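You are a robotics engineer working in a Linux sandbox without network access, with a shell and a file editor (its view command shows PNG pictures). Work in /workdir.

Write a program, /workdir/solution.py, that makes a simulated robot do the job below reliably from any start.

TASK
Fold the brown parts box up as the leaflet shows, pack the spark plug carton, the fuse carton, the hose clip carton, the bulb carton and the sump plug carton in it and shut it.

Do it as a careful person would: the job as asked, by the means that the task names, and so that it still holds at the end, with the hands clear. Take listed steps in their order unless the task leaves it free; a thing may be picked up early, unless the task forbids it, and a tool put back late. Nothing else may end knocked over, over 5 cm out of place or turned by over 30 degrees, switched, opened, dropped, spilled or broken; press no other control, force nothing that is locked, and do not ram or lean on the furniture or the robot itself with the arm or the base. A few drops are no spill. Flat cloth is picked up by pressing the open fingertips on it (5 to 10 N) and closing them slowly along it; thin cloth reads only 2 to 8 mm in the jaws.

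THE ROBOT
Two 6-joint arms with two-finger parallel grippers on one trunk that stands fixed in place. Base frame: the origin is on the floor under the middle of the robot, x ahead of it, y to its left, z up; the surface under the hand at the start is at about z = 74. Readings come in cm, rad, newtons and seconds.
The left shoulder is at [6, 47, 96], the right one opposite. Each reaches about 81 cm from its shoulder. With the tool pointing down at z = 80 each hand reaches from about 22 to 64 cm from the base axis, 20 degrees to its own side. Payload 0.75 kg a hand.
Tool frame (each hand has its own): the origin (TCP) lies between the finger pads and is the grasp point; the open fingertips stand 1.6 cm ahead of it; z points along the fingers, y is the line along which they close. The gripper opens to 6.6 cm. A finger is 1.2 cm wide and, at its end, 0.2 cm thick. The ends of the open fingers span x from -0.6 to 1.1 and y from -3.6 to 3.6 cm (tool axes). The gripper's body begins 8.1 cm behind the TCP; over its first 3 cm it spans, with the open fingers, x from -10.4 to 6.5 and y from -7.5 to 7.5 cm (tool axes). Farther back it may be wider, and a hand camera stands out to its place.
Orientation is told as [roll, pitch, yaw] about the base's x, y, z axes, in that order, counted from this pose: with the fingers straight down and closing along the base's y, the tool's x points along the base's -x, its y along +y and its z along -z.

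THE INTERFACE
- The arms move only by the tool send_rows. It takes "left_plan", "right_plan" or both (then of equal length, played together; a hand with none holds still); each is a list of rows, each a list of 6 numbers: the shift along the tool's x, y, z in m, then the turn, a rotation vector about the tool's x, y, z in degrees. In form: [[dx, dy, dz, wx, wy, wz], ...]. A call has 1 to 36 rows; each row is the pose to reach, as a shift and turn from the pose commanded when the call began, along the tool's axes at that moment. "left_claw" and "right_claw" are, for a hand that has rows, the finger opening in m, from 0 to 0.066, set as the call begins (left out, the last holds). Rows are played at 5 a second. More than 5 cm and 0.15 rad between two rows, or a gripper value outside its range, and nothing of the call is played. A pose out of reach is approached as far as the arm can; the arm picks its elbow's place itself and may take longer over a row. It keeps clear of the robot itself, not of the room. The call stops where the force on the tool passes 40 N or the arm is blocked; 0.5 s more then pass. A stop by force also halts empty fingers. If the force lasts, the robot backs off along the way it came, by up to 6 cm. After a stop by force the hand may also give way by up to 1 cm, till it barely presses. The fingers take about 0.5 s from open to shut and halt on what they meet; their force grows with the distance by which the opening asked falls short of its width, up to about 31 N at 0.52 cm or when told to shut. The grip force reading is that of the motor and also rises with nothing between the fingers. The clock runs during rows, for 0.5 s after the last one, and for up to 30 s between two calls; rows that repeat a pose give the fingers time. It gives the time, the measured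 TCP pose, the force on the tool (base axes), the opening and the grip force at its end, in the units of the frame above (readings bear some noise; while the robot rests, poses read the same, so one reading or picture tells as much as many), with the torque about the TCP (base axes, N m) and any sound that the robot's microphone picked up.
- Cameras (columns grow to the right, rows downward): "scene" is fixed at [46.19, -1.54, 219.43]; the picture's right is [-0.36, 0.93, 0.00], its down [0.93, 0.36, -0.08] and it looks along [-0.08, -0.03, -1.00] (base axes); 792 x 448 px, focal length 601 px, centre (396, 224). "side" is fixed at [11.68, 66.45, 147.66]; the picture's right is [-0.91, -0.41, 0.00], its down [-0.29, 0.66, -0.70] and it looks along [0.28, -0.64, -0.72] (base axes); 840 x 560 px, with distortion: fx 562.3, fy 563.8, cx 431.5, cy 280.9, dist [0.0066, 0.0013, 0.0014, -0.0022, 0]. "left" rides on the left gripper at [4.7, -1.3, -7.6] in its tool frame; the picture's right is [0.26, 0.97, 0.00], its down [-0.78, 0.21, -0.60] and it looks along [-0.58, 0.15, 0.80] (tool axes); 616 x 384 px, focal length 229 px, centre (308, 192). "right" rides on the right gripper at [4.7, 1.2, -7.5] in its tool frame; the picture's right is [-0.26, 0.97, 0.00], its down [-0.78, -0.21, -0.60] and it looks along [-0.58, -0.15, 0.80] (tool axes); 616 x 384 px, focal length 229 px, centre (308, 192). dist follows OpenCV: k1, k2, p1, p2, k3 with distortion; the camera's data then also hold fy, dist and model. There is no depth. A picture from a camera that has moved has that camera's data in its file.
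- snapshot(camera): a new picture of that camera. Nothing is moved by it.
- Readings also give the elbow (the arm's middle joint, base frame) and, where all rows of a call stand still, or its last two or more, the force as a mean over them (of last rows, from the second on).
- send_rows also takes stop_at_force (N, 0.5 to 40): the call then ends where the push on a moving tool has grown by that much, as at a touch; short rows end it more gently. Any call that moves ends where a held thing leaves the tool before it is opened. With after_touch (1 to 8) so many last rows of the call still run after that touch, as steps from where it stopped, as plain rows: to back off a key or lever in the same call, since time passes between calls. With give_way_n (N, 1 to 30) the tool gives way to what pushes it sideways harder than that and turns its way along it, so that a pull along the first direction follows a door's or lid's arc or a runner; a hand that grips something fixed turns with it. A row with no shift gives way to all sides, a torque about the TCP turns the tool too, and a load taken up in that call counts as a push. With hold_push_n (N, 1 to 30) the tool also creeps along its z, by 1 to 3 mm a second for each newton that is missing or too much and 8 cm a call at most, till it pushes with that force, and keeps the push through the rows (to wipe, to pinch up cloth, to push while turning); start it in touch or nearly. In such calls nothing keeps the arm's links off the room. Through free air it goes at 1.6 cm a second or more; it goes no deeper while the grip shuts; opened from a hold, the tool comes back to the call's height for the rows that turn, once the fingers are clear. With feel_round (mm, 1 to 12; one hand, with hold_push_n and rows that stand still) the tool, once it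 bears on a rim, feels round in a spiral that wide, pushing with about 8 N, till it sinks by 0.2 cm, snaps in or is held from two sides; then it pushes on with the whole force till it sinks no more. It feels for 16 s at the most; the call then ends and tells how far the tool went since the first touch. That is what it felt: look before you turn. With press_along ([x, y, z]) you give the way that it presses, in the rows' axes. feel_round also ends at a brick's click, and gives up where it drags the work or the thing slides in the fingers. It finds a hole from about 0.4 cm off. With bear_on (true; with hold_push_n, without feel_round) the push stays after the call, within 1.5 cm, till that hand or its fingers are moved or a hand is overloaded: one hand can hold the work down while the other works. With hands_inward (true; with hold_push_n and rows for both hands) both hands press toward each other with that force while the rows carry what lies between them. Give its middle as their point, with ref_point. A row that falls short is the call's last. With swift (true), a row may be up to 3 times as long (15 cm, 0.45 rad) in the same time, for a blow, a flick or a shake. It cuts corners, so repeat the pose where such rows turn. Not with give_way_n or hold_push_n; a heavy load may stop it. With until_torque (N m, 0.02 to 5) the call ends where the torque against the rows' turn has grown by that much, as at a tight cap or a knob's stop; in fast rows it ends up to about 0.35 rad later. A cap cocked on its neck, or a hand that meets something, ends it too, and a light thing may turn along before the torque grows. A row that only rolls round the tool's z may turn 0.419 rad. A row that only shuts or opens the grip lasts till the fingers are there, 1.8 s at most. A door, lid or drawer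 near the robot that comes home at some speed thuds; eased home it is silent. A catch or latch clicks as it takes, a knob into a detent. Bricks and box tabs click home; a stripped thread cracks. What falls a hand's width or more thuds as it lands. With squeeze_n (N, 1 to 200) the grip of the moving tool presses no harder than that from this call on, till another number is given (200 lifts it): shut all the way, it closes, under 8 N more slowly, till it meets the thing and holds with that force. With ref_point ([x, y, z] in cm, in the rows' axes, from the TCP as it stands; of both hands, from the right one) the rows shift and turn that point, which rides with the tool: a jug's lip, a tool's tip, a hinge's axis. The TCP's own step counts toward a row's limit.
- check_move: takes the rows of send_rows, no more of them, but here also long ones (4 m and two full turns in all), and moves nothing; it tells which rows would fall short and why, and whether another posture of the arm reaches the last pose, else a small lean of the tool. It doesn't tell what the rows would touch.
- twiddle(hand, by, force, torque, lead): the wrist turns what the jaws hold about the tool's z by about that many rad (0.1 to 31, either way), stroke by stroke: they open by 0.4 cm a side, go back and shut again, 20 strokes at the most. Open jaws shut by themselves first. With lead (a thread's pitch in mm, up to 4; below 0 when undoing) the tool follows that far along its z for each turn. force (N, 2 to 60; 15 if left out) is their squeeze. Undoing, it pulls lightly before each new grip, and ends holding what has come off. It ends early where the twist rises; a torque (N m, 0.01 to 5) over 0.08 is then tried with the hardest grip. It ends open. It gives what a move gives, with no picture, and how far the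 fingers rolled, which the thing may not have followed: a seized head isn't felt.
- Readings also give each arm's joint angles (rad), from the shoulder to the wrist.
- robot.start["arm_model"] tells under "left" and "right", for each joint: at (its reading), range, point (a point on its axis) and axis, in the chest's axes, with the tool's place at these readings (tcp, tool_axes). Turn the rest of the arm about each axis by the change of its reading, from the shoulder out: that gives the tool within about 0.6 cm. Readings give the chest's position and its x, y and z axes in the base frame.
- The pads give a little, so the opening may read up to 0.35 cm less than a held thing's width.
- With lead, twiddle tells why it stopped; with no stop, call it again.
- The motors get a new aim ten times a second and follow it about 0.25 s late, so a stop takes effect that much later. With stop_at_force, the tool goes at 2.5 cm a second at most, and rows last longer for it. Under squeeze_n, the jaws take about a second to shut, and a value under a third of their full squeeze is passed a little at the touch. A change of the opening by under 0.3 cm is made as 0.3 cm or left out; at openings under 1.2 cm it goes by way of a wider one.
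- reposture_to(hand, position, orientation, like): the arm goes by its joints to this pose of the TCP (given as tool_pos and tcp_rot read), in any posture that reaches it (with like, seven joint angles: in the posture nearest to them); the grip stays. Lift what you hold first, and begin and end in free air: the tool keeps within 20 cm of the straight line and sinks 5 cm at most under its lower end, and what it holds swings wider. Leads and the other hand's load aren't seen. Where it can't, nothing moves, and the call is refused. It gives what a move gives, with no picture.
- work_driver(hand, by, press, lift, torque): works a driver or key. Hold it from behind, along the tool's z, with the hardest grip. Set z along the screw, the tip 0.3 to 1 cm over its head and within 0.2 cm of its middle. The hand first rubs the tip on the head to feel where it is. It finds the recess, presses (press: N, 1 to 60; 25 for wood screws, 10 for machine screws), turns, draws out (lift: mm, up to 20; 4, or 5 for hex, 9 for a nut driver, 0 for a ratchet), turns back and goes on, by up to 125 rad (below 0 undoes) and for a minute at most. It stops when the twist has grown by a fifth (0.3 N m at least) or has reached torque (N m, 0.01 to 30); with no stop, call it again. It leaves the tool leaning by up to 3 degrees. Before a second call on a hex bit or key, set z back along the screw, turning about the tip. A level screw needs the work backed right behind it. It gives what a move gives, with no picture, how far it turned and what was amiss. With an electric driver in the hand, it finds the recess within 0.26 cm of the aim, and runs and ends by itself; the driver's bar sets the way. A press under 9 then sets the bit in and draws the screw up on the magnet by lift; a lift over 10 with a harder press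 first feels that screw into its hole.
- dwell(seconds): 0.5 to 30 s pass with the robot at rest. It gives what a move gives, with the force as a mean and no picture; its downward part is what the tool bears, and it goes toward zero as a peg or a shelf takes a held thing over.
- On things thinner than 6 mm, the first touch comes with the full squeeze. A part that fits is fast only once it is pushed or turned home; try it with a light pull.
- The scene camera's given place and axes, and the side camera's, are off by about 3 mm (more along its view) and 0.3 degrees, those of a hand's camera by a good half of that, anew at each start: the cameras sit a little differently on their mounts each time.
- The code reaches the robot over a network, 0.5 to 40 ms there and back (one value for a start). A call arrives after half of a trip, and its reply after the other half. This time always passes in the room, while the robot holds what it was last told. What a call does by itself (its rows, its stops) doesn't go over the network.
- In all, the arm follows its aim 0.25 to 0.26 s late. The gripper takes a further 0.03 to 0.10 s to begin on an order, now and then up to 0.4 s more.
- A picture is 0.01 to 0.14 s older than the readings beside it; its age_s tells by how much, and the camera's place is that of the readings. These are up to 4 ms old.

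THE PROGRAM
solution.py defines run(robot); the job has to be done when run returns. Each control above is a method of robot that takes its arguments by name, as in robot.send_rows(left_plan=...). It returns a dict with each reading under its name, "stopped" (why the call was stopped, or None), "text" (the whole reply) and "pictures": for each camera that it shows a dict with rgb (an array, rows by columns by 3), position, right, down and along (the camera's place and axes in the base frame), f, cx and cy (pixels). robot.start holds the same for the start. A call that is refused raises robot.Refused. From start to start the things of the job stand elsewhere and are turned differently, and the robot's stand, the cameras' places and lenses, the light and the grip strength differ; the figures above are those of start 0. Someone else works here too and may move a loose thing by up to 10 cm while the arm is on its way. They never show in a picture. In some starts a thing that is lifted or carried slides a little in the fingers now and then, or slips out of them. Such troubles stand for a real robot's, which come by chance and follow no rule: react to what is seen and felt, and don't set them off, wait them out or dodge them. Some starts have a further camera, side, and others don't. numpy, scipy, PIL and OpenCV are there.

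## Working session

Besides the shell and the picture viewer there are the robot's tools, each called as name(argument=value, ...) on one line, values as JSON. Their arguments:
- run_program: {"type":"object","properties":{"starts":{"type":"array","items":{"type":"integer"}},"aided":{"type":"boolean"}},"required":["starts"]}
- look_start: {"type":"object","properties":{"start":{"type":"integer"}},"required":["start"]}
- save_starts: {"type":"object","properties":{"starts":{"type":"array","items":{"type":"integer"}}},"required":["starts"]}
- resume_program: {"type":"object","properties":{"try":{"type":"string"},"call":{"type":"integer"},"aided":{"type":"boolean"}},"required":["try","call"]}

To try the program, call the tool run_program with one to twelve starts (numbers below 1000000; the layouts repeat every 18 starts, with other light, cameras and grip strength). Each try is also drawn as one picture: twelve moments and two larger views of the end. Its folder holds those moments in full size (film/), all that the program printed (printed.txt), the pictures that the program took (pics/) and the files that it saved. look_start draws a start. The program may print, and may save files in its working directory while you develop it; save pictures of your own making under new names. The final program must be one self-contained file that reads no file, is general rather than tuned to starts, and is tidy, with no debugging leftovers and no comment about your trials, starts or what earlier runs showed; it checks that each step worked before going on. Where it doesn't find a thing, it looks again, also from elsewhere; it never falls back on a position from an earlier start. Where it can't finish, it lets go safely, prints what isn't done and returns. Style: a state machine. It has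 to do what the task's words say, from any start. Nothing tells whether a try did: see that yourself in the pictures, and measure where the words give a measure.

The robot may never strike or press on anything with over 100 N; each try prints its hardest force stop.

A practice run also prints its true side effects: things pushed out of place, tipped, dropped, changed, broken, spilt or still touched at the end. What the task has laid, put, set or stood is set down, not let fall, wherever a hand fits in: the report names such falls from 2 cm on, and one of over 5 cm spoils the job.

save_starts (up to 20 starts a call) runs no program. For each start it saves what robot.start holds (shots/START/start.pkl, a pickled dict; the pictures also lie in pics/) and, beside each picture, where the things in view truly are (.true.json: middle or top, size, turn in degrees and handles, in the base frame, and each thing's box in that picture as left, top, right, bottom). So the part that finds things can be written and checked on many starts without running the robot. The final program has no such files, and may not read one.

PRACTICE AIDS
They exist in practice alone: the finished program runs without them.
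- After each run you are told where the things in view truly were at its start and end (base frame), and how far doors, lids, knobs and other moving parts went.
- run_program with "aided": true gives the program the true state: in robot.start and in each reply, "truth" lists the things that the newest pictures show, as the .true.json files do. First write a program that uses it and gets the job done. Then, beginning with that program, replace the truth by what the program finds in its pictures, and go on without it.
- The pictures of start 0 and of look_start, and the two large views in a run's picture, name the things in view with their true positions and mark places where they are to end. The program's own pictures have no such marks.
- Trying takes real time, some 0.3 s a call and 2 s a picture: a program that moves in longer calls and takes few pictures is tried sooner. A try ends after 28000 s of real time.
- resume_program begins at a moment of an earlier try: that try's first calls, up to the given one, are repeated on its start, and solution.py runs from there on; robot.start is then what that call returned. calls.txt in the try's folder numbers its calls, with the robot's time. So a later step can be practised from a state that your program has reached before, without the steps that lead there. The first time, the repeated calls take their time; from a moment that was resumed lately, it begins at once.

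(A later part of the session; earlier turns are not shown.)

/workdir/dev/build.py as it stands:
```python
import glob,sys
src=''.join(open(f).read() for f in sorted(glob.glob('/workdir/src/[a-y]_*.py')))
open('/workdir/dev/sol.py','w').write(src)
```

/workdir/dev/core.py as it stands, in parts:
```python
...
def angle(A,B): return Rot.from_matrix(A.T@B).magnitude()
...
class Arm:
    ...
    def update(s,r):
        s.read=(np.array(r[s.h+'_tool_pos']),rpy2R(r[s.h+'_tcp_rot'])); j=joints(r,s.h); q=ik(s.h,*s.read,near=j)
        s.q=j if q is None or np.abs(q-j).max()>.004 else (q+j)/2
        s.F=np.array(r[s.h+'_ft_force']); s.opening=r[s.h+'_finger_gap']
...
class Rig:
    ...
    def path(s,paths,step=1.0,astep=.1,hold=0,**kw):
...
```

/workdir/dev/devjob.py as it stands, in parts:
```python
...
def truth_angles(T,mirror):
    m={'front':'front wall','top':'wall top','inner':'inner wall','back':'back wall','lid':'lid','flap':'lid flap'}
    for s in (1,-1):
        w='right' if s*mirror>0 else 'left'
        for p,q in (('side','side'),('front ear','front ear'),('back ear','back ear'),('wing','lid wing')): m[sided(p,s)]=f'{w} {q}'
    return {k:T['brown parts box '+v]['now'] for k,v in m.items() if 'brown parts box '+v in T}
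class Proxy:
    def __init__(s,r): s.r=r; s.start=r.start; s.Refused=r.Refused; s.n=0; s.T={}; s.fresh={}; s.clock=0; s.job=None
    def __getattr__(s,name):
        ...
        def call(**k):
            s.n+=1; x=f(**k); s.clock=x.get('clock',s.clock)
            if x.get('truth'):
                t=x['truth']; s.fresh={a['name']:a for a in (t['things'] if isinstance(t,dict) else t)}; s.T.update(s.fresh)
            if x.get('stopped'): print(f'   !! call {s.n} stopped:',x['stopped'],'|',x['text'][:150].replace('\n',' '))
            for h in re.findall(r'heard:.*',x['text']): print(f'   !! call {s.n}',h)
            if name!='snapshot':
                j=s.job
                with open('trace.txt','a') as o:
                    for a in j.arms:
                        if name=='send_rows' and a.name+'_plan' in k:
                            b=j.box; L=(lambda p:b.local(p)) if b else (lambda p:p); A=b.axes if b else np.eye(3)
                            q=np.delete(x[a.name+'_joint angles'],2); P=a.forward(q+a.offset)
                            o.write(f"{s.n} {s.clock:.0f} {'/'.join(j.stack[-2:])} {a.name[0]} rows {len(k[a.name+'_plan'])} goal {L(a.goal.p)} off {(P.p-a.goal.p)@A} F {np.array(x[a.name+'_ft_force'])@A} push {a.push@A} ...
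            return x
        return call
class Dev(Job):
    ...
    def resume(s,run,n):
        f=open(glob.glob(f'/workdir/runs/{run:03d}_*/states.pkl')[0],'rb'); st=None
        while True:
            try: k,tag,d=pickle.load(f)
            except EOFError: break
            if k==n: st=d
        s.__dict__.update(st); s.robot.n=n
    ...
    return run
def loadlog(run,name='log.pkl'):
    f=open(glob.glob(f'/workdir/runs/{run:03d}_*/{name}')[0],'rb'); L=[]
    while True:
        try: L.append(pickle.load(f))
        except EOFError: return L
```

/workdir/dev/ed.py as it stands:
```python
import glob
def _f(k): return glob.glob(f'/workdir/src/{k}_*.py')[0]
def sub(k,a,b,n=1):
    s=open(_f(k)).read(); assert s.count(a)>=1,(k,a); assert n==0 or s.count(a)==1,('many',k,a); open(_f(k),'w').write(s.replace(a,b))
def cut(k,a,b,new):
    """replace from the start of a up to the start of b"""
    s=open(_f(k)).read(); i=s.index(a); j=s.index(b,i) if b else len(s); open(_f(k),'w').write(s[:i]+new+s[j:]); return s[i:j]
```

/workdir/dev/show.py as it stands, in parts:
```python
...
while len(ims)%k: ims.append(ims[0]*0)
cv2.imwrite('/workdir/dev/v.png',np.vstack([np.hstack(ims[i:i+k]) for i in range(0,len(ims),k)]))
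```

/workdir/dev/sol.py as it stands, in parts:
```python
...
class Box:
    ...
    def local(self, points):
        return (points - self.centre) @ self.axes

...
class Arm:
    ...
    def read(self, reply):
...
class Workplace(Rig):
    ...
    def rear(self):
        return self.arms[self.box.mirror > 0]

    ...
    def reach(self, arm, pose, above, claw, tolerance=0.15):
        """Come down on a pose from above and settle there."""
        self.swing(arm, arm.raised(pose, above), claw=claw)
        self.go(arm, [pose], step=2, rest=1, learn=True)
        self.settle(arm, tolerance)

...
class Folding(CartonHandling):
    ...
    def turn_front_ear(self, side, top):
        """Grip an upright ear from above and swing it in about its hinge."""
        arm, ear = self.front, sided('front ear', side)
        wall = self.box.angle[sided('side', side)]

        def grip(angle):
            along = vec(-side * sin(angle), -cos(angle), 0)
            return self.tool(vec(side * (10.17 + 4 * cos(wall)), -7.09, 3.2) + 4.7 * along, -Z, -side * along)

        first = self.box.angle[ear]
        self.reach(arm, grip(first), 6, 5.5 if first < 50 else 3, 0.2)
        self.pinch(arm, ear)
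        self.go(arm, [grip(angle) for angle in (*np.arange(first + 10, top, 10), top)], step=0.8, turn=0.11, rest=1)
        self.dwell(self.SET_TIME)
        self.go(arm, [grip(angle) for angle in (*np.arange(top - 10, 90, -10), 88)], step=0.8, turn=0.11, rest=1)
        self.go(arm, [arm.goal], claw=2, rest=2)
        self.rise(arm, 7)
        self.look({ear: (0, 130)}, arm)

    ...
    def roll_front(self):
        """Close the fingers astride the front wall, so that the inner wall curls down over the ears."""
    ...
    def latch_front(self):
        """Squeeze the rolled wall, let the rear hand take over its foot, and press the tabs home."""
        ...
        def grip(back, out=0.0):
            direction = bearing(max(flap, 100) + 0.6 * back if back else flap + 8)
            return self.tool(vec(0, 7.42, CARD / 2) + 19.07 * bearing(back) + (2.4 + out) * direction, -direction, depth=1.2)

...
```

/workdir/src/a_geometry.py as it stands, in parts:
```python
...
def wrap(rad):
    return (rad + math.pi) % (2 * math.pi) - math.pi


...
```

```bash
cd /workdir/runs; for r in 054_start7 054_start9 053_start2; do echo "== $r"; grep "front_wall/r\|front_wall/l" $r/trace.txt | sed 's/front_wall\///; s/rows //; s/  */ /g' | cut -c1-150; done
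```

```text
== 054_start7
220 400 raise_front r 6 goal [ 5.35 -20.01 6.76] off [-0.04 -0.04 -0.13] F [-0.81 0.28 -1.4 ] push [0. 0. 0.] gap 4.6
221 401 raise_front r 5 goal [ 5.35 -19.01 3.3 ] off [ 0.1 -0.05 -0.13] F [ 0.83 -1.18 1.3 ] push [0. 0. 0.] gap 4.6
222 404 raise_front r 10 goal [ 5.35 -16.21 5.64] off [ 0.13 0.09 -0.17] F [ 1.24 -1.47 -2.7 ] push [0. 1.5 0. ] gap 4.62
223 405 raise_front r 4 goal [ 5.35 -16.19 7.13] off [ 0.2 0.29 -0.17] F [-2.5 -0.06 -3.8 ] push [0. 1.5 0. ] gap 1.66
224 406 raise_front r 4 goal [ 5.35 -15.34 6.29] off [-0.06 -0.42 -0.2 ] F [ 1.78 -3.26 0.4 ] push [0. 0. 0.] gap 1.66
225 408 raise_front r 5 goal [ 5.35 -15.34 6.29] off [-0.14 -0.47 -0.25] F [ 2.81 -4.43 0.6 ] push [0. 0. 0.] gap 0.2
226 412 raise_front r 15 goal [ 5.35 -7.09 10.18] off [-0.21 0.1 0.44] F [ 2.12 -4.85 4.1 ] push [-0. 2. 0.] gap 0.2
228 420 raise_front r 17 goal [ 5.35 -10.64 6.52] off [-0.17 0.57 0.31] F [0.29 0.51 2.8 ] push [ 0. 0. -2.] gap 0.22
230 427 raise_front r 6 goal [ 5.35 -11.46 8.29] off [-0.17 0.13 0.18] F [-1.38 3.17 -0.5 ] push [0. 0. 0.] gap 0.2
231 429 raise_front r 5 goal [ 5.35 -11.02 13.27] off [-0.08 -0.16 -0.01] F [ 0.29 0.41 -0.7 ] push [0. 0. 0.] gap 4.0
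235 434 roll_front r 18 goal [ 5.35 -17.46 5.71] off [-0.02 0.03 0.02] F [0.3 0.01 1.4 ] push [0. 0. 0.] gap 5.4
236 438 roll_front r 17 goal [ 5.35 -7.75 5.97] off [ 0.16 0.04 -0.08] F [ 0.98 -3.28 3.3 ] push [ 0. 1.5 -2. ] gap 5.4
237 440 roll_front r 4 goal [ 5.35 -7.3 5.76] off [ 0.12 -0.08 -0.04] F [ 1.63 -1.16 1.4 ] push [ 0. 0. -3.] gap 4.94
238 441 roll_front r 4 goal [ 5.35 -7.14 5.49] off [0.1 0.08 0.17] F [ 1.61 -0.26 2. ] push [ 0. 0. -3.] gap 4.38
239 443 roll_front r 4 goal [ 5.35 -7.07 5.2 ] off [0.06 0.13 0.33] F [-0.48 -0.81 2.5 ] push [ 0. 0. -3.] gap 3.78
240 444 roll_front l 2 goal [-0.12 3.3 1.79] off [-0.36 0.03 0.06] F [ 0.25 -1.89 25.4 ] push [ 0. 0. -27.] gap 0.0
240 444 roll_front r 2 goal [ 5.35 -7.07 5.2 ] off [0.06 0.11 0.25] F [ 0.7 -0.18 2.4 ] push [ 0. 0. -3.] gap 3.82
241 444 roll_front r 1 goal [ 5.35 -7.07 5.2 ] off [0. 0.09 0.25] F [ 1.81 -0.56 2.7 ] push [ 0. 0. -3.] gap 3.82
242 446 roll_front r 4 goal [ 5.35 -7.11 4.9 ] off [0.03 0.13 0.35] F [-0.5 0.19 4.1 ] push [0. 0. 0.] gap 2.88
243 447 roll_front l 2 goal [-0.12 3.3 1.79] off [-0.32 -0.02 0.05] F [-0.04 -2.3 26.5 ] push [ 0. 0. -27.] gap 0.0
243 447 roll_front r 2 goal [ 5.35 -7.11 4.9 ] off [-0.06 0.1 0.29] F [ 1.13 -1.27 6.6 ] push [0. 0. 0.] gap 2.88
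244 449 roll_front r 4 goal [ 5.35 -7.16 4.66] off [-0.07 0.13 0.42] F [ 0.07 -2.7 5.3 ] push [0. 0. 0.] gap 1.92
245 450 roll_front l 2 goal [-0.12 3.3 1.79] off [-0.27 0.01 -0.11] F [-0.26 -1.51 25.3 ] push [ 0. 0. -27.] gap 0.0
245 450 roll_front r 2 goal [ 5.35 -7.16 4.66] off [-0.08 0.17 0.39] F [ 4.2 -4. 6.9] push [0. 0. 0.] gap 1.9
246 451 roll_front r 4 goal [ 5.35 -7.18 4.53] off [-0.06 0.29 0.48] F [ 2.87 -2.83 7.4 ] push [0. 0. 0.] gap 1.62
247 452 roll_front r 4 goal [ 5.35 -7.15 4.41] off [-0.01 0.46 0.67] F [ 3.88 -3.31 7.9 ] push [0. 0. 0.] gap 1.56
248 455 latch_front r 6 goal [ 5.77 -7.05 3.38] off [-0.11 0.53 0.86] F [1.08 0.93 5. ] push [0. 0. 0.] gap 1.96
249 456 latch_front r 5 goal [ 5.77 -7.05 3.38] off [-0.11 0.48 0.83] F [-1.03 1.18 4. ] push [0. 0. 0.] gap 1.92
== 054_start9
249 429 raise_front l 7 goal [ 5.35 -20.01 6.76] off [ 0.05 -0.02 -0.11] F [-1.8 1.7 -1.1] push [0. 0. 0.] gap 4.58
250 431 raise_front l 5 goal [ 5.35 -19.01 3.35] off [ 0.02 -0.12 -0.06] F [ 1.4 -1.2 1.4] push [0. 0. 0.] gap 4.58
251 433 raise_front l 10 goal [ 5.35 -16.21 5.64] off [ 0.15 0.16 -0.06] F [-0.7 -1.5 -2. ] push [-0. 1.5 0. ] gap 4.61
252 435 raise_front l 4 goal [ 5.35 -16.19 7.13] off [ 0.21 0.33 -0.1 ] F [-1.6 0.7 -3.4] push [-0. 1.5 0. ] gap 1.62
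253 436 raise_front l 4 goal [ 5.35 -15.34 6.29] off [ 0.05 -0.31 -0.16] F [ 1.2 -2.1 0.6] push [0. 0. 0.] gap 1.62
254 438 raise_front l 5 goal [ 5.35 -15.34 6.29] off [ 0.02 -0.17 -0.1 ] F [ 4.3 -5.5 2.6] push [0. 0. 0.] gap 0.18
255 441 raise_front l 15 goal [ 5.35 -7.09 10.18] off [-0.28 -0.1 0.29] F [-0.9 -4.2 2.6] push [0. 2. 0.] gap 0.18
257 450 raise_front l 17 goal [ 5.35 -10.64 6.52] off [-0.26 0.12 0.16] F [-0.4 -0.4 3.5] push [ 0. 0. -2.] gap 0.19
259 457 raise_front l 6 goal [ 5.35 -11.46 8.29] off [-0.22 0. 0.12] F [-1.2 2.2 -0.8] push [0. 0. 0.] gap 0.18
260 458 raise_front l 5 goal [ 5.35 -11.02 13.27] off [ 0.07 -0.19 -0.02] F [ 0.2 -0.2 -1.6] push [0. 0. 0.] gap 3.98
264 464 roll_front l 18 goal [ 5.35 -17.46 5.71] off [ 0.07 -0. 0.05] F [ 1.4 -1.1 1.6] push [0. 0. 0.] gap 5.38
265 468 roll_front l 17 goal [ 5.35 -7.75 5.97] off [ 0.22 0.09 -0.06] F [ 1.6 -2.7 3.9] push [-0. 1.5 -2. ] gap 5.39
266 469 roll_front l 4 goal [ 5.35 -7.3 5.76] off [ 0.17 -0.07 -0.14] F [ 2. -1.3 1.4] push [ 0. 0. -3.] gap 4.93
267 471 roll_front l 4 goal [ 5.35 -7.14 5.49] off [0.04 0.04 0.22] F [ 0.9 -0.8 2.3] push [ 0. 0. -3.] gap 4.35
268 472 roll_front l 4 goal [ 5.35 -7.07 5.2 ] off [0.04 0.12 0.37] F [ 0.5 -2. 3.7] push [ 0. 0. -3.] gap 3.7
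269 473 roll_front l 4 goal [ 5.35 -7.11 4.9 ] off [-0.12 0.22 0.51] F [ 1.7 -1.6 6.4] push [0. 0. 0.] gap 2.85
270 475 roll_front l 4 goal [ 5.35 -7.16 4.66] off [-0.1 0.17 0.51] F [ 0.3 -0.7 -0.7] push [0. 0. 0.] gap 1.98
271 476 roll_front l 2 goal [ 5.35 -7.16 4.66] off [-0.1 0.16 0.4 ] F [ 2.6 -1.8 7.4] push [0. 0. 0.] gap 1.94
271 476 roll_front r 2 goal [-0.22 3.34 1.79] off [-0.23 0.06 -0.06] F [ 1.8 0.3 27.2] push [ 0. 0. -27.] gap 0.0
272 476 roll_front l 1 goal [ 5.35 -7.16 4.66] off [-0.16 0.21 0.45] F [ 1.3 -1.9 6.6] push [0. 0. 0.] gap 1.94
273 478 roll_front l 4 goal [ 5.35 -7.18 4.53] off [-0.11 0.38 0.54] F [ 1.9 -0.3 8.1] push [0. 0. 0.] gap 1.62
274 479 roll_front l 4 goal [ 5.35 -7.15 4.41] off [-0.18 0.43 0.6 ] F [ 1.5 -1.7 7.8] push [0. 0. 0.] gap 1.38
275 481 latch_front l 6 goal [ 5.77 -7.05 3.38] off [-0.06 0.54 0.97] F [2. 0.6 8.6] push [0. 0. 0.] gap 1.78
276 482 latch_front l 5 goal [ 5.77 -7.05 3.38] off [-0.08 0.28 0.92] F [ 1.9 -1.4 6.4] push [0. 0. 0.] gap 1.25
277 484 latch_front r 3 goal [-0.22 3.34 1.79] off [-0.49 -0.08 0.05] F [-0.1 1. 0.6] push [0. 0. 0.] gap 0.0
278 486 latch_front r 9 goal [-3.55 -3.97 2.23] off [-0.07 0.05 -0.13] F [3.1 3.3 1.6] push [0. 0. 0.] gap 0.0
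279 488 latch_front r 7 goal [-3.55 -5.37 1.88] off [ 0.59 -0.55 0.13] F [3.21 7.7 2.6 ] push [-0. -4. 0.] gap 0.0
280 489 latch_front r 3 goal [-3.55 -5.37 1.63] off [ 0.88 -0.78 0.03] F [ 1.61 7.5 16.2 ] push [ -0. -5. -14.] gap 0.0
281 490 latch_front l 3 goal [ 5.77 -7.05 3.38] off [-0.26 0.06 0.88] F [-0.9 0.1 0.9] push [0. 0. 0.] gap 2.19
282 491 latch_front l 3 goal [ 8.39 -7.05 9.87] off [-0.16 -0.08 -0.04] F [-0.2 1.7 -2.1] push [0. 0. 0.] gap 2.19
283 494 latch_front l 12 goal [ 4.25 -7.26 7.99] off [ 0.17 -0.1 -0.27] F [ 1.7 -1.5 0.8] push [0. 0. 0.] gap 0.0
284 496 latch_front l 6 goal [ 4.25 -7.26 6.49] off [0.16 0.03 0.12] F [ 4.59 -7.9 14. ] push [ 0. 0. -5.] gap 0.0
285 497 latch_front l 4 goal [ 4.25 -7.26 6.34] off [0.13 0.05 0.32] F [ 4.79 -6.9 21.9 ] push [ 0. 0. -14.4] gap 0.0
286 499 latch_front l 4 goal [ 4.25 -7.26 6.34] off [0.07 0.06 0.26] F [ 3.6 -4.3 31. ] push [ 0. 0. -24.] gap 0.0
288 509 latch_front r 3 goal [-3.55 -5.37 1.63] off [ 0.83 -0.71 -0.02] F [ 2.8 1.4 -0.3] push [0. 0. 0.] gap 0.0
289 510 latch_front r 3 goal [-3.55 -1.51 6.22] off [-0.16 -0.04 0.06] F [-3.5 -3.3 -0.9] push [0. 0. 0.] gap 0.0
290 511 latch_front r 2 goal [-3.55 -1.51 11.22] off [-0.14 0.06 0.03] F [-0.2 -1.4 -1.2] push [0. 0. 0.] gap 0.0
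== 053_start2
188 353 raise_front l 6 goal [ 5.35 -20.01 6.76] off [-0.01 -0.21 -0.01] F [-2.41 0.3 -1.3 ] push [0. 0. 0.] gap 4.59
189 355 raise_front l 5 goal [ 5.35 -19.01 3.4 ] off [ 0.02 -0.08 -0.07] F [ 1.73 -0.73 2.5 ] push [0. 0. 0.] gap 4.59
190 357 raise_front l 10 goal [ 5.35 -16.21 5.64] off [ 0.19 0.14 -0.15] F [ 0.38 -1.99 -1.6 ] push [-0. 1.5 0. ] gap 4.62
191 359 raise_front l 4 goal [ 5.35 -16.19 7.13] off [ 0.25 0.44 -0.02] F [-3.09 -0.22 -3.4 ] push [-0. 1.5 0. ] gap 1.62
192 360 raise_front l 4 goal [ 5.35 -15.34 6.29] off [ 0.03 -0.29 -0.15] F [ 2.23 -3.21 0.3 ] push [0. 0. 0.] gap 1.62
193 362 raise_front l 5 goal [ 5.35 -15.34 6.29] off [-0.02 -0.18 -0.09] F [ 3.26 -3.97 2.7 ] push [0. 0. 0.] gap 0.18
194 365 raise_front l 15 goal [ 5.35 -7.09 10.18] off [-0.12 0.06 0.21] F [-0.65 -3.73 1.8 ] push [0. 2. 0.] gap 0.18
196 374 raise_front l 17 goal [ 5.35 -10.64 6.52] off [-0.14 0.11 0.29] F [ 0.21 -2.89 3.5 ] push [ 0. 0. -2.] gap 0.18
198 381 raise_front l 6 goal [ 5.35 -11.46 8.29] off [-0.09 -0.02 0.15] F [-1.84 1.03 0.3 ] push [0. 0. 0.] gap 0.18
199 383 raise_front l 5 goal [ 5.35 -11.02 13.27] off [0.13 0. 0. ] F [-0. 0.1 -1.1] push [0. 0. 0.] gap 3.99
203 389 roll_front l 18 goal [ 5.35 -17.46 5.71] off [0.07 0.01 0.09] F [ 0.41 -0.18 1.7 ] push [0. 0. 0.] gap 5.37
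204 393 roll_front l 17 goal [ 5.35 -7.75 5.97] off [ 0.28 0.11 -0.16] F [ 1.92 -3.13 4.9 ] push [ 0. 1.5 -2. ] gap 5.4
205 394 roll_front l 4 goal [ 5.35 -7.3 5.76] off [ 0.13 -0.11 -0. ] F [ 1.48 -2.04 2.2 ] push [ 0. 0. -3.] gap 4.89
206 395 roll_front l 4 goal [ 5.35 -7.14 5.49] off [ 0. -0. 0.21] F [ 0.17 -1.89 3.2 ] push [ 0. 0. -3.] gap 4.2
207 397 roll_front l 4 goal [ 5.35 -7.07 5.2 ] off [-0.05 -0.03 0.5 ] F [ 0.22 -0.59 3.2 ] push [ 0. 0. -3.] gap 3.81
208 398 roll_front l 2 goal [ 5.35 -7.07 5.2 ] off [-0.08 0.05 0.29] F [ 0.66 -1.48 2.4 ] push [ 0. 0. -3.] gap 3.81
208 398 roll_front r 2 goal [-0.19 3.27 1.79] off [ 0. -0.06 -0.29] F [-1.3 -2.55 23.1 ] push [ 0. 0. -27.] gap 0.0
209 398 roll_front l 1 goal [ 5.35 -7.07 5.2 ] off [-0.11 -0. 0.25] F [ 1.27 -1.75 2.4 ] push [ 0. 0. -3.] gap 3.78
210 400 roll_front l 4 goal [ 5.35 -7.11 4.9 ] off [-0.15 0.13 0.34] F [ 0.86 -1.57 0.2 ] push [0. 0. 0.] gap 2.76
211 401 roll_front l 2 goal [ 5.35 -7.11 4.9 ] off [-0.2 0.1 0.33] F [ 2.71 -2.9 7. ] push [0. 0. 0.] gap 2.7
211 401 roll_front r 2 goal [-0.19 3.27 1.79] off [-0.01 -0.09 -0.2 ] F [ 1.53 1.76 24.9 ] push [ 0. 0. -27.] gap 0.0
212 403 roll_front l 4 goal [ 5.35 -7.16 4.66] off [-0.19 0.16 0.32] F [ 0.87 -1.77 1.3 ] push [0. 0. 0.] gap 1.98
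213 404 roll_front l 2 goal [ 5.35 -7.16 4.66] off [-0.23 0.14 0.31] F [ 1.35 -1.35 4.5 ] push [0. 0. 0.] gap 1.95
213 404 roll_front r 2 goal [-0.19 3.27 1.79] off [-0.01 -0.05 -0.27] F [ 0.69 0.23 29.4 ] push [ 0. 0. -27.] gap 0.0
214 405 roll_front l 4 goal [ 5.35 -7.18 4.53] off [-0.21 0.22 0.41] F [ 0.86 -1.47 5.5 ] push [0. 0. 0.] gap 1.56
215 407 roll_front l 4 goal [ 5.35 -7.15 4.41] off [-0.21 0.25 0.44] F [ 1.44 -1.05 5.2 ] push [0. 0. 0.] gap 1.2
216 409 latch_front l 6 goal [ 5.77 -7.05 3.38] off [-0.14 0.29 0.93] F [ 1.35 -1.15 7.2 ] push [0. 0. 0.] gap 1.56
217 410 latch_front l 5 goal [ 5.77 -7.05 3.38] off [-0.19 0.03 0.83] F [ 2.23 -3.22 5.8 ] push [0. 0. 0.] gap 1.05
218 412 latch_front r 3 goal [-0.19 3.27 1.79] off [ 0.01 -0.22 -0.17] F [0.65 1.33 0.9 ] push [0. 0. 0.] gap 0.0
219 414 latch_front r 9 goal [-3.55 -3.97 2.23] off [-0.02 -0.06 -0.17] F [2.26 3.69 0.9 ] push [0. 0. 0.] gap 0.0
220 416 latch_front r 7 goal [-3.55 -5.37 1.88] off [ 0.77 -0.51 0.13] F [2.54 9.3 0.7 ] push [-0. -4. 0.] gap 0.0
221 418 latch_front r 3 goal [-3.55 -5.37 1.63] off [ 1. -0.62 -0.15] F [ 0.6 5.33 14.8 ] push [ -0. -5. -14.] gap 0.0
222 419 latch_front l 3 goal [ 5.77 -7.05 3.38] off [-0.01 0.16 0.77] F [ 0.13 -0.8 1.7 ] push [0. 0. 0.] gap 2.22
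223 420 latch_front l 3 goal [ 8.39 -7.05 9.87] off [ 0.14 0.11 -0.17] F [-0.79 2.37 -0.6 ] push [0. 0. 0.] gap 2.22
224 423 latch_front l 12 goal [ 4.25 -7.26 7.99] off [ 0.12 0.03 -0.16] F [ 1.15 -1.26 0.7 ] push [0. 0. 0.] gap 0.0
225 425 latch_front l 6 goal [ 4.25 -7.26 6.49] off [ 0.19 -0.07 0.19] F [ 5.79 -7.28 14.3 ] push [ 0. 0. -5.] gap 0.0
226 426 latch_front l 4 goal [ 4.25 -7.26 6.34] off [0.13 0.03 0.37] F [ 5.77 -6.88 24.2 ] push [ 0. 0. -14.4] gap 0.0
227 428 latch_front l 4 goal [ 4.25 -7.26 6.34] off [0.15 0.02 0.36] F [ 4.02 -3.05 30.6 ] push [ 0. 0. -24.] gap 0.0
229 437 latch_front r 3 goal [-3.55 -5.37 1.63] off [ 1. -0.58 -0.26] F [4.35 3.97 0.9 ] push [0. 0. 0.] gap 0.0
230 438 latch_front r 3 goal [-3.55 -1.51 6.22] off [-0.09 -0.06 0.22] F [-3.98 -3.26 -1.1 ] push [0. 0. 0.] gap 0.0
231 439 latch_front r 2 goal [-3.55 -1.51 11.22] off [-0.04 0.05 0.05] F [ 0.31 -0.29 -1.2 ] push [0. 0. 0.] gap 0.0
```

```bash
cd /workdir/dev; python - <<'EOF'
from ed import *
sub('f',"""        first = self.box.angle[ear]
        self.reach(arm, grip(first), 6, 5.5 if first < 50 else 3, 0.2)""","""        first = max(self.box.angle[ear], -14)
        self.reach(arm, grip(first), 6, 6.2 if first < 50 else 3, 0.2)""")
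s=open('devjob.py').read()
s=s.replace("""            if name!='snapshot':
                j=s.job
""","""            if name!='snapshot':
                j=s.job; extra=''
                if s.watch:
                    for cam in s.cams:
                        y=s.r.snapshot(camera=cam); s.n+=1; t=y['truth']; s.T.update({a['name']:a for a in (t['things'] if isinstance(t,dict) else t)})
                        pickle.dump(dict(n=s.n,tag=j.stack[-1] if j.stack else '',cam=cam,pic=y['pictures'][cam],T=dict(s.T)),open('watch.pkl','ab'))
                    t=truth_angles(s.T,j.box.mirror); b=s.T['brown parts box']
                    extra=f" || {j.box.local(np.array(b['centre']))[:2]} {math.degrees(wrap(math.radians(b['yaw'])-j.box.yaw)):.0f} "+' '.join(f"{t.get(h,-99):.0f}" for h in s.watch)
""").replace("""gap {x[a.name+'_finger_gap']}\\n")""","""gap {x[a.name+'_finger_gap']}{extra}\\n")""").replace("s.clock=0; s.job=None","s.clock=0; s.job=None; s.watch=None; s.cams=['scene']")
s+='''
def startno(): return int(os.getcwd().rsplit('start',1)[1])
'''
open('devjob.py','w').write(s)
EOF
python build.py
cat > tr.sh <<'EOF'
#!/bin/bash
# tr.sh run pattern
grep -h "$2" /workdir/runs/$1*/trace.txt | sed -E 's/ [a-z_]*\// /; s/rows //; s/  */ /g; s/\[ /[/g; s/ \]/]/g; s/push \[-?0\. -?0\. -?0\.\] //; s/goal //' | cut -c1-${3:-190}
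EOF
chmod +x tr.sh
cat > ../solution.py <<'EOF'
import sys; sys.path.insert(0,'/workdir/dev')
from devjob import *
@practice
def run(g):
    g.resume(54,{9:263,7:234}[startno()])
    g.robot.watch=['front','top','inner','near side','far side','near front ear','far front ear']; g.robot.cams=['scene',g.rear.name]
    g.roll_front(); g.latch_front()
EOF
sed -i "s#glob.glob(f'/workdir/runs/{run:03d}_\*/states.pkl')\[0\]#glob.glob(f'/workdir/runs/{run:03d}_start{startno()}/states.pkl')[0]#; s#def loadlog(run,name='log.pkl'):#def loadlog(run,name='log.pkl'):#; s#glob.glob(f'/workdir/runs/{run:03d}_\*/{name}')\[0\]#glob.glob(f'/workdir/runs/{run}*/{name}')[0]#" devjob.py; grep -n "glob.glob" devjob.py
```

```text
46:        f=open(glob.glob(f'/workdir/runs/{run:03d}_start{startno()}/states.pkl')[0],'rb'); st=None
96:    f=open(glob.glob(f'/workdir/runs/{run}*/{name}')[0],'rb'); L=[]
```

resume_program(try="054_start9", call=263, aided=true)

```text
start 9: the program ran to its end; ended at 509 s after 75 calls; force stops 0; side effects: kit box roll is still touched; picture: runs/055_start9/film.png
truly, at the start (base frame, cm): brown parts box middle [43.3, 3.7, 74.1], turned 171.0 degrees; spark plug carton middle [26.3, 44.3, 75.1], turned 0.0 degrees; brown parts box inside top [43.3, 3.6, 74.3], turned 171.0 degrees; fuse carton middle [36.9, 43.5, 75.0], turned 117.0 degrees; hose clip carton middle [42.2, 33.8, 75.2], turned 141.0 degrees; bulb carton middle [50.1, -31.8, 75.1], turned 116.0 degrees; sump plug carton middle [65.7, -33.5, 75.1], turned 178.0 degrees; brown parts box right back ear middle [29.2, -4.3, 74.1], turned to 0.0 degrees (shut 90.0, open 0.0); brown parts box right front ear middle [32.1, 15.5, 74.1], turned to -0.0 degrees (shut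 90.0, open 0.0); brown parts box right lid wing middle [28.8, -14.3, 74.1], turned to 0.0 degrees (shut 90.0, open 0.0); brown parts box right side middle [30.6, 5.6, 74.1], turned to 0.0 degrees (shut 90.0, open 0.0); brown parts box inner wall middle [45.7, 19.6, 74.1], turned to -0.0 degrees (shut 90.0, open 0.0); brown parts box wall top middle [45.3, 16.6, 74.1], turned to -0.0 degrees (shut 90.0, open 0.0); brown parts box back wall middle [41.8, -6.2, 74.1], turned to -0.0 degrees (shut 90.0, open 0.0); brown parts box front wall middle [44.8, 13.7, 74.1], turned to -0.0 degrees (shut 90.0, open 0.0); brown parts box lid middle [40.4, -15.7, 74.1], turned to -0.0 degrees (shut 90.0, open 0.0)
truly, at the end (base frame, cm): brown parts box middle [41.1, 4.4, 74.1], turned -177.0 degrees; spark plug carton middle [26.3, 44.3, 75.1], turned 0.0 degrees; brown parts box inside top [41.1, 4.2, 74.3], turned -177.0 degrees; fuse carton middle [36.9, 43.5, 75.0], turned 117.0 degrees; hose clip carton middle [48.4, 32.0, 75.2], turned 139.0 degrees; bulb carton middle [50.7, -36.0, 75.1], turned 117.0 degrees; sump plug carton middle [65.7, -33.5, 75.1], turned 178.0 degrees; brown parts box right front ear middle [33.6, 11.1, 76.8], turned to 89.9 degrees (shut 90.0, open 0.0); brown parts box wall top middle [40.8, 11.4, 79.5], turned to 81.7 degrees (shut 90.0, open 0.0); brown parts box inner wall middle [40.8, 11.2, 76.9], turned to 98.7 degrees (shut 90.0, open 0.0); brown parts box front wall middle [40.7, 11.8, 76.8], turned to 90.3 degrees (shut 90.0, open 0.0); brown parts box right side middle [31.0, 3.9, 76.8], turned to 90.3 degrees (shut 90.0, open 0.0); brown parts box left side middle [51.2, 4.9, 76.8], turned to 90.6 degrees (shut 90.0, open 0.0);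 brown parts box left front ear middle [47.9, 11.8, 76.8], turned to 89.9 degrees (shut 90.0, open 0.0); brown parts box left back ear middle [53.4, -4.4, 76.8], turned to -37.1 degrees (shut 90.0, open 0.0); brown parts box back wall middle [41.6, -5.6, 74.2], turned to -0.0 degrees (shut 90.0, open 0.0)
truly, parts that move: brown parts box right back ear turns from 90 (shut) to 0 (open) degrees: 0 at the start, -58.1 to 0.1 on the way, -29.9 at the end; brown parts box right front ear turns from 90 (shut) to 0 (open) degrees: -0 at the start, -58.1 to 151 on the way, 89.9 at the end; brown parts box right lid wing turns from 90 (shut) to 0 (open) degrees: 0 at the start, 0 to 0.2 on the way, 0.2 at the end; brown parts box right side turns from 90 (shut) to 0 (open) degrees: 0 at the start, -0.1 to 154.7 on the way, 90.3 at the end; brown parts box inner wall turns from 90 (shut) to 0 (open) degrees: -0 at the start, -0 to 137.9 on the way, 98.7 at the end; brown parts box wall top turns from 90 (shut) to 0 (open) degrees: -0 at the start, -0.2 to 81.7 on the way, 81.7 at the end; brown parts box back wall turns from 90 (shut) to 0 (open) degrees: -0 at the start, -2.4 to 0.3 on the way, -0 at the end; brown parts box front wall turns from 90 (shut) to 0 (open) degrees: -0 at the start, -0 to 90.6 on the way, 90.3 at the end
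```

resume_program(try="054_start7", call=234, aided=true)

```text
start 7: the program ran to its end; ended at 454 s after 39 calls; force stops 0; side effects: kit box is still touched; kit box front is still touched; kit box inner is still touched; picture: runs/056_start7/film.png
truly, at the start (base frame, cm): brown parts box middle [44.1, -9.6, 74.1], turned 27.0 degrees; spark plug carton middle [49.1, 45.0, 75.1], turned 159.0 degrees; brown parts box inside top [44.0, -9.5, 74.3], turned 27.0 degrees; fuse carton middle [33.7, 30.1, 75.0], turned -106.0 degrees; hose clip carton middle [59.2, 26.5, 75.2], turned -25.0 degrees; bulb carton middle [26.6, -30.2, 75.1], turned -145.0 degrees; sump plug carton middle [45.2, -35.9, 75.1], turned 61.0 degrees; brown parts box left front ear middle [37.2, -24.4, 74.1], turned to -0.0 degrees (shut 90.0, open 0.0); brown parts box left side middle [32.7, -15.5, 74.1], turned to 0.0 degrees (shut 90.0, open 0.0); brown parts box front wall middle [48.6, -18.6, 74.1], turned to -0.0 degrees (shut 90.0, open 0.0); brown parts box wall top middle [50.0, -21.3, 74.1], turned to -0.0 degrees (shut 90.0, open 0.0); brown parts box inner wall middle [51.3, -23.9, 74.1], turned to -0.0 degrees (shut 90.0, open 0.0); brown parts box left back ear middle [28.1, -6.5, 74.1], turned to 0.0 degrees (shut 90.0, open 0.0); brown parts box lid flap middle [31.0, 16.0, 74.1], turned to 0.0 degrees (shut 90.0, open 0.0); brown parts box left lid wing middle [24.6, 2.8, 74.1], turned to 0.0 degrees (shut 90.0, open 0.0); brown parts box lid middle [35.2, 7.9, 74.1], turned to 0.0 degrees (shut 90.0, open 0.0)
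truly, at the end (base frame, cm): brown parts box middle [40.7, -4.4, 74.1], turned 2.0 degrees; spark plug carton middle [49.1, 45.0, 75.1], turned 159.0 degrees; brown parts box inside top [40.7, -4.2, 74.3], turned 2.0 degrees; fuse carton middle [27.6, 44.3, 75.0], turned -101.0 degrees; hose clip carton middle [59.2, 26.5, 75.2], turned -25.0 degrees; bulb carton middle [26.6, -30.2, 75.1], turned -145.0 degrees; sump plug carton middle [47.8, -35.5, 75.1], turned 63.0 degrees; brown parts box left front ear middle [33.7, -11.6, 76.8], turned to 89.6 degrees (shut 90.0, open 0.0); brown parts box wall top middle [40.9, -11.5, 79.4], turned to 96.1 degrees (shut 90.0, open 0.0); brown parts box inner wall middle [40.9, -10.2, 76.9], turned to 64.1 degrees (shut 90.0, open 0.0); brown parts box front wall middle [40.9, -11.8, 76.8], turned to 88.9 degrees (shut 90.0, open 0.0); brown parts box back wall middle [40.5, 5.7, 74.1], turned to 0.1 degrees (shut 90.0, open 0.0); brown parts box left side middle [30.6, -4.6, 76.8], turned to 90.0 degrees (shut 90.0, open 0.0); brown parts box right side middle [50.9, -4.1, 76.8], turned to 90.0 degrees (shut 90.0, open 0.0); brown parts box right front ear middle [48.1, -11.3, 76.8], turned to 89.6 degrees (shut 90.0, open 0.0); brown parts box right back ear middle [51.8, 5.7, 76.8], turned to -23.1 degrees (shut 90.0, open 0.0)
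truly, parts that move: brown parts box left front ear turns from 90 (shut) to 0 (open) degrees: -0 at the start, -58.8 to 151 on the way, 89.6 at the end; brown parts box left side turns from 90 (shut) to 0 (open) degrees: 0 at the start, 0 to 154.9 on the way, 90 at the end; brown parts box front wall turns from 90 (shut) to 0 (open) degrees: -0 at the start, -0 to 90.5 on the way, 88.9 at the end; brown parts box wall top turns from 90 (shut) to 0 (open) degrees: -0 at the start, -0.2 to 97.2 on the way, 96.1 at the end; brown parts box inner wall turns from 90 (shut) to 0 (open) degrees: -0 at the start, -0.5 to 64.1 on the way, 64.1 at the end; brown parts box left back ear turns from 90 (shut) to 0 (open) degrees: 0 at the start, -58.8 to 0.2 on the way, -30.8 at the end; brown parts box lid flap turns from 90 (shut) to 0 (open) degrees: 0 at the start, 0 to 0.3 on the way, 0.2 at the end; brown parts box left lid wing turns from 90 (shut) to 0 (open) degrees: 0 at the start, 0 to 0.2 on the way, 0.2 at the end
```

```bash
cd /workdir/dev; cat ../runs/055_start9/out.txt | cut -c1-120; ./tr.sh 055 . | sed -E 's/push \[[^]]*\] //'; echo; ./tr.sh 056 . | sed -E 's/push \[[^]]*\] //'
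```

```text
roll_front @263 t=0
latch_front @290 t=477
   !! call 330 heard: click, click
end @338 t=509 real 160 cpu 3
266 463 roll_front l 18 [5.35 -17.46 5.71] off [0.11 -0.03 -0.08] F [1.1 -0.5 1.5] gap 5.38 || [-0.26 -0.01] 1 40 1 47 89 89 89 89
269 467 roll_front l 17 [5.35 -7.75 5.97] off [0.26 -0.01 -0.22] F [2.3 -3.7 2.3] gap 5.39 || [-0.26 -0.01] 1 90 5 60 89 89 90 90
272 468 roll_front l 4 [5.35 -7.3 5.76] off [0.21 -0.1 -0.17] F [1.8 -2.7 2.1] gap 5.01 || [-0.26 -0.01] 1 90 8 74 89 89 90 90
275 470 roll_front l 4 [5.35 -7.14 5.49] off [-0.01 0.03 0.2] F [1.2 -1.8 2.6] gap 4.45 || [-0.26 -0.01] 1 90 9 84 89 89 90 90
278 471 roll_front l 4 [5.35 -7.07 5.2] off [-0.01 0.13 0.33] F [1.7 -1.2 4.3] gap 3.68 || [-0.26 -0.01] 1 90 11 98 89 89 90 90
281 472 roll_front l 4 [5.35 -7.11 4.9] off [-0.09 0.17 0.43] F [1. -1.1 5.2] gap 2.82 || [-0.26 -0.01] 1 90 10 117 89 89 90 90
284 474 roll_front l 4 [5.35 -7.16 4.66] off [-0.15 0.24 0.45] F [2. -1.4 6.] gap 1.92 || [-0.26 -0.01] 1 90 10 138 89 89 90 90
287 475 roll_front l 4 [5.35 -7.18 4.53] off [-0.14 0.4 0.61] F [2. -0.9 6.2] gap 1.63 || [-0.26 -0.01] 1 90 17 137 89 90 90 90
290 477 roll_front l 4 [5.35 -7.15 4.41] off [-0.1 0.46 0.62] F [0.4 0.2 6.2] gap 1.39 || [-0.26 -0.01] 1 90 29 132 90 90 90 90
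293 479 latch_front l 6 [5.77 -7.05 3.38] off [-0.04 0.49 1.] F [1.4 1.1 6.5] gap 1.78 || [-0.26 -0.01] 1 90 27 133 90 90 90 90
296 480 latch_front l 5 [5.77 -7.05 3.38] off [-0.07 0.36 1.09] F [1.4 -2.2 7.1] gap 1.28 || [-0.26 -0.01] 1 91 39 129 90 90 90 90
299 482 latch_front r 3 [-0.22 3.34 1.79] off [-0.35 0.01 0.06] F [-0.8 -0.6 0.3] gap 0.0 || [-0.26 0.09] 1 91 45 127 90 90 90 90
302 484 latch_front r 9 [-3.55 -3.97 2.23] off [-0.08 0.13 -0.08] F [2.9 3.4 2.1] gap 0.0 || [-0.25 0.39] -0 91 57 122 90 90 90 90
305 486 latch_front r 7 [-3.55 -5.37 1.88] off [0.57 -0.47 0.2] F [4.21 8.7 2.8] gap 0.0 || [-0.66 -0.11] 3 90 58 121 90 91 90 90
308 487 latch_front r 3 [-3.55 -5.37 1.63] off [0.68 -0.65 -0.] F [-2.5 2.8 15.2] gap 0.0 || [-0.76 -0.21] 3 90 58 121 90 91 90 90
311 488 latch_front l 3 [5.77 -7.05 3.38] off [-0.28 0.13 0.95] F [0.4 -0.6 1.1] gap 2.21 || [-0.76 -0.21] 3 91 58 121 90 91 90 90
314 490 latch_front l 3 [8.39 -7.05 9.87] off [-0.07 -0.07 0.] F [-1.4 1.8 -1.] gap 2.21 || [-0.76 -0.21] 3 91 58 121 90 91 90 90
317 493 latch_front l 12 [4.25 -7.26 7.99] off [0.13 -0.01 -0.13] F [1.7 -1.2 1.2] gap 0.0 || [-0.76 -0.21] 3 91 58 121 90 90 90 90
320 494 latch_front l 6 [4.25 -7.26 6.49] off [0.31 -0.01 0.2] F [5.29 -7.9 12.7] gap 0.0 || [-0.76 -0.21] 3 91 59 120 90 91 90 90
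323 496 latch_front l 4 [4.25 -7.26 6.34] off [0.28 0.11 0.29] F [4.8 -4.7 21.3] gap 0.0 || [-0.76 -0.21] 3 90 67 113 90 91 90 90
326 497 latch_front l 4 [4.25 -7.26 6.34] off [0.32 0.06 0.23] F [3.7 -2.9 29.] gap 0.0 || [-0.76 -0.21] 3 90 70 110 90 91 90 90
332 507 latch_front r 3 [-3.55 -5.37 1.63] off [0.63 -0.5 0.1] F [2.9 2.7 1.1] gap 0.0 || [-0.76 -0.21] 3 90 82 99 90 91 90 90
335 508 latch_front r 3 [-3.55 -1.51 6.22] off [-0.19 -0.05 0.2] F [-2.9 -3.8 -0.8] gap 0.0 || [-0.76 -0.21] 3 90 82 99 90 91 90 90
338 509 latch_front r 2 [-3.55 -1.51 11.22] off [-0.2 0.06 0.23] F [-0.2 -0.9 -1.3] gap 0.0 || [-0.76 -0.21] 3 90 82 99 90 91 90 90

237 433 roll_front r 18 [5.35 -17.46 5.71] off [-0.04 0.01 -0.06] F [2. -0.15 1.2] gap 5.4 || [0.29 0.38] 1 35 45 5 89 90 89 89
240 437 roll_front r 17 [5.35 -7.75 5.97] off [0.28 0.09 -0.22] F [1.37 -2.87 2.5] gap 5.4 || [0.29 0.38] 1 87 57 6 89 90 89 89
243 439 roll_front r 4 [5.35 -7.3 5.76] off [0.19 -0.02 -0.04] F [1.52 -0.96 1.1] gap 4.94 || [0.29 0.38] 1 88 68 8 89 90 90 90
246 440 roll_front r 4 [5.35 -7.14 5.49] off [0. -0.14 0.06] F [1.27 -2.87 1.8] gap 4.4 || [0.29 0.38] 1 90 78 10 89 90 90 90
249 442 roll_front r 4 [5.35 -7.07 5.2] off [0.09 0.04 0.26] F [1.85 -1.86 4.8] gap 3.76 || [0.29 0.38] 1 90 89 11 89 90 90 90
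252 443 roll_front r 4 [5.35 -7.11 4.9] off [-0.01 0.24 0.41] F [-1.39 -0.23 3.] gap 2.9 || [0.29 0.38] 1 90 95 23 90 90 90 90
255 444 roll_front l 2 [-0.12 3.3 1.79] off [-0.32 0.08 -0.] F [1.5 0.04 26.6] gap 0.0 || [0.29 0.38] 1 90 97 27 90 90 90 90
255 444 roll_front r 2 [5.35 -7.11 4.9] off [-0.03 0.09 0.33] F [1.84 -1.56 6.3] gap 2.84 || [0.29 0.38] 1 90 97 27 90 90 90 90
258 446 roll_front r 4 [5.35 -7.16 4.66] off [-0.04 0.2 0.48] F [0. -0.1 3.1] gap 2.08 || [0.29 0.38] 1 89 96 50 90 90 90 90
261 447 roll_front l 2 [-0.12 3.3 1.79] off [-0.28 0.03 -0.02] F [0.78 -3.38 22.3] gap 0.0 || [0.29 0.38] 1 88 96 49 90 90 90 90
261 447 roll_front r 2 [5.35 -7.16 4.66] off [-0.08 0.22 0.47] F [3.28 -3.32 8.6] gap 2.12 || [0.29 0.38] 1 88 96 49 90 90 90 90
264 449 roll_front r 4 [5.35 -7.18 4.53] off [-0.1 0.27 0.46] F [2.53 -1.34 5.5] gap 1.6 || [0.29 0.38] 1 89 97 63 90 90 90 90
267 450 roll_front r 4 [5.35 -7.15 4.41] off [-0.15 0.42 0.65] F [3.15 -2.12 9.5] gap 1.58 || [0.29 0.38] 1 89 97 63 90 90 90 90
270 453 latch_front r 6 [5.77 -7.05 3.38] off [-0.21 0.49 1.13] F [2.73 -1.03 8.7] gap 1.86 || [0.29 0.38] 1 89 97 63 90 90 90 90
273 454 latch_front r 5 [5.77 -7.05 3.38] off [-0.21 0.49 1.13] F [1.84 -1.56 8.] gap 1.84 || [0.29 0.38] 1 89 96 64 90 90 90 90
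```

```bash
cd /workdir/dev; cat > w.py <<'EOF'
# w.py run cam n,n,n [x0,y0,x1,y1] [width]
from devjob import *
name='watch.pkl' if glob.glob(f'/workdir/runs/{sys.argv[1]}*/watch.pkl') and not os.environ.get('LOG') else 'log.pkl'
L=[l for l in loadlog(sys.argv[1],name) if l['cam'] in sys.argv[2].split(',')]
ns=[int(x) for x in sys.argv[3].split(',')]; L=[min(L,key=lambda l:abs(l['n']-n)) for n in ns]
W=int(sys.argv[5]) if len(sys.argv)>5 else 640; ims=[]
for l in L:
    im=l['pic']['rgb'][:,:,::-1]
    if len(sys.argv)>4 and sys.argv[4]!='-': x0,y0,x1,y1=map(int,sys.argv[4].split(',')); im=im[y0:y1,x0:x1]
    H=ims[0].shape[0] if ims else W*im.shape[0]//im.shape[1]
    im=cv2.resize(im,(W,H),interpolation=cv2.INTER_CUBIC); im=(255*(im/255.)**.7).astype(np.uint8)
    cv2.putText(im,f"{l['n']} {l['tag'][-20:]}",(4,16),0,.55,(0,255,255),2); ims.append(im)
k=min(len(ims),1920//W)
while len(ims)%k: ims.append(ims[0]*0)
cv2.imwrite('/workdir/dev/v.png',np.vstack([np.hstack(ims[i:i+k]) for i in range(0,len(ims),k)]))
EOF
python w.py 055 right 290,296,302,308,326,335 - 640
```

```text
(no output)
```

View /workdir/dev/v.png

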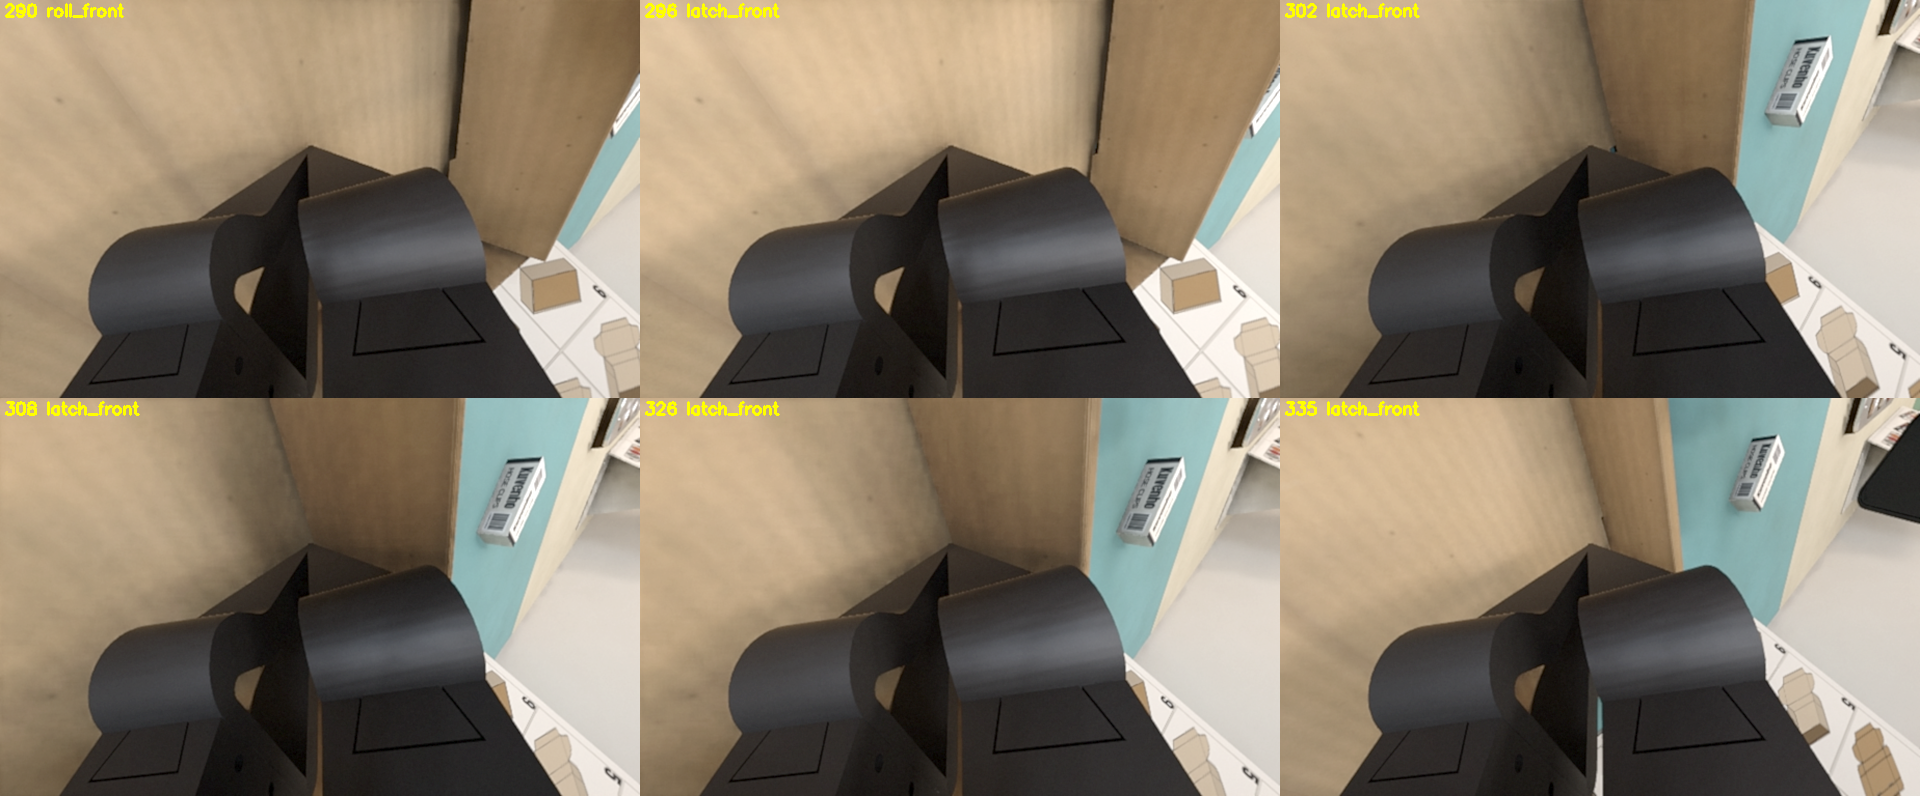

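```bash
cd /workdir/runs; grep -l "click" 0[0-4]*/out.txt 0[0-4]*/printed.txt 2>/dev/null; for f in $(grep -l "click" 0[0-4]*/out.txt); do echo "== $f"; grep -B14 -A5 -m1 "click" $f | cut -c1-170; done | head -120
```

```text
035_start2/out.txt
== 035_start2/out.txt
   !! ['stopped in row 4 (left hand): the held thing left the tool; the commanded pose is now the measured one']
   !! ['stopped in row 4 (left hand): the held thing left the tool; the commanded pose is now the measured one']
[ 2.5 -0.1 15. ]
(215) l 5.6 -6.8 2.6 off 0.19 0.25 0.71 F 1 -1 3 g0.8
[216] shut 39.9 3.7 179 0 front=91 top=55 inner=124 side+=91 side-=91 fear+=90 fear-=90 bear-=-29
(219) r -2.8 -6.9 0.9 off 0.50 -0.53 0.17 F 4 10 2 g0.0
(220) r -2.7 -7.0 0.4 off 0.65 -0.63 -0.11 F 1 5 15 g0.0
[221] held 40.5 4.2 -179 0 top=58 inner=121
[224] free  
(226) l 4.7 -6.0 5.8 off 0.19 -0.03 0.10 F 4 -7 12 g0.0
[227] touch  
(228) l 4.7 -5.9 5.7 off 0.19 0.10 0.15 F 3 -3 19 g0.0
[229] press  top=71 inner=109
   !! ['heard: click, click']
(230) l 4.7 -5.9 5.6 off 0.22 0.06 0.01 F 1 -1 27 g0.0
[231] press  top=80 inner=100
[233] press  
[236] off 40.5 4.3 -179 0 
[239] off 40.6 4.2 -179 0 
```

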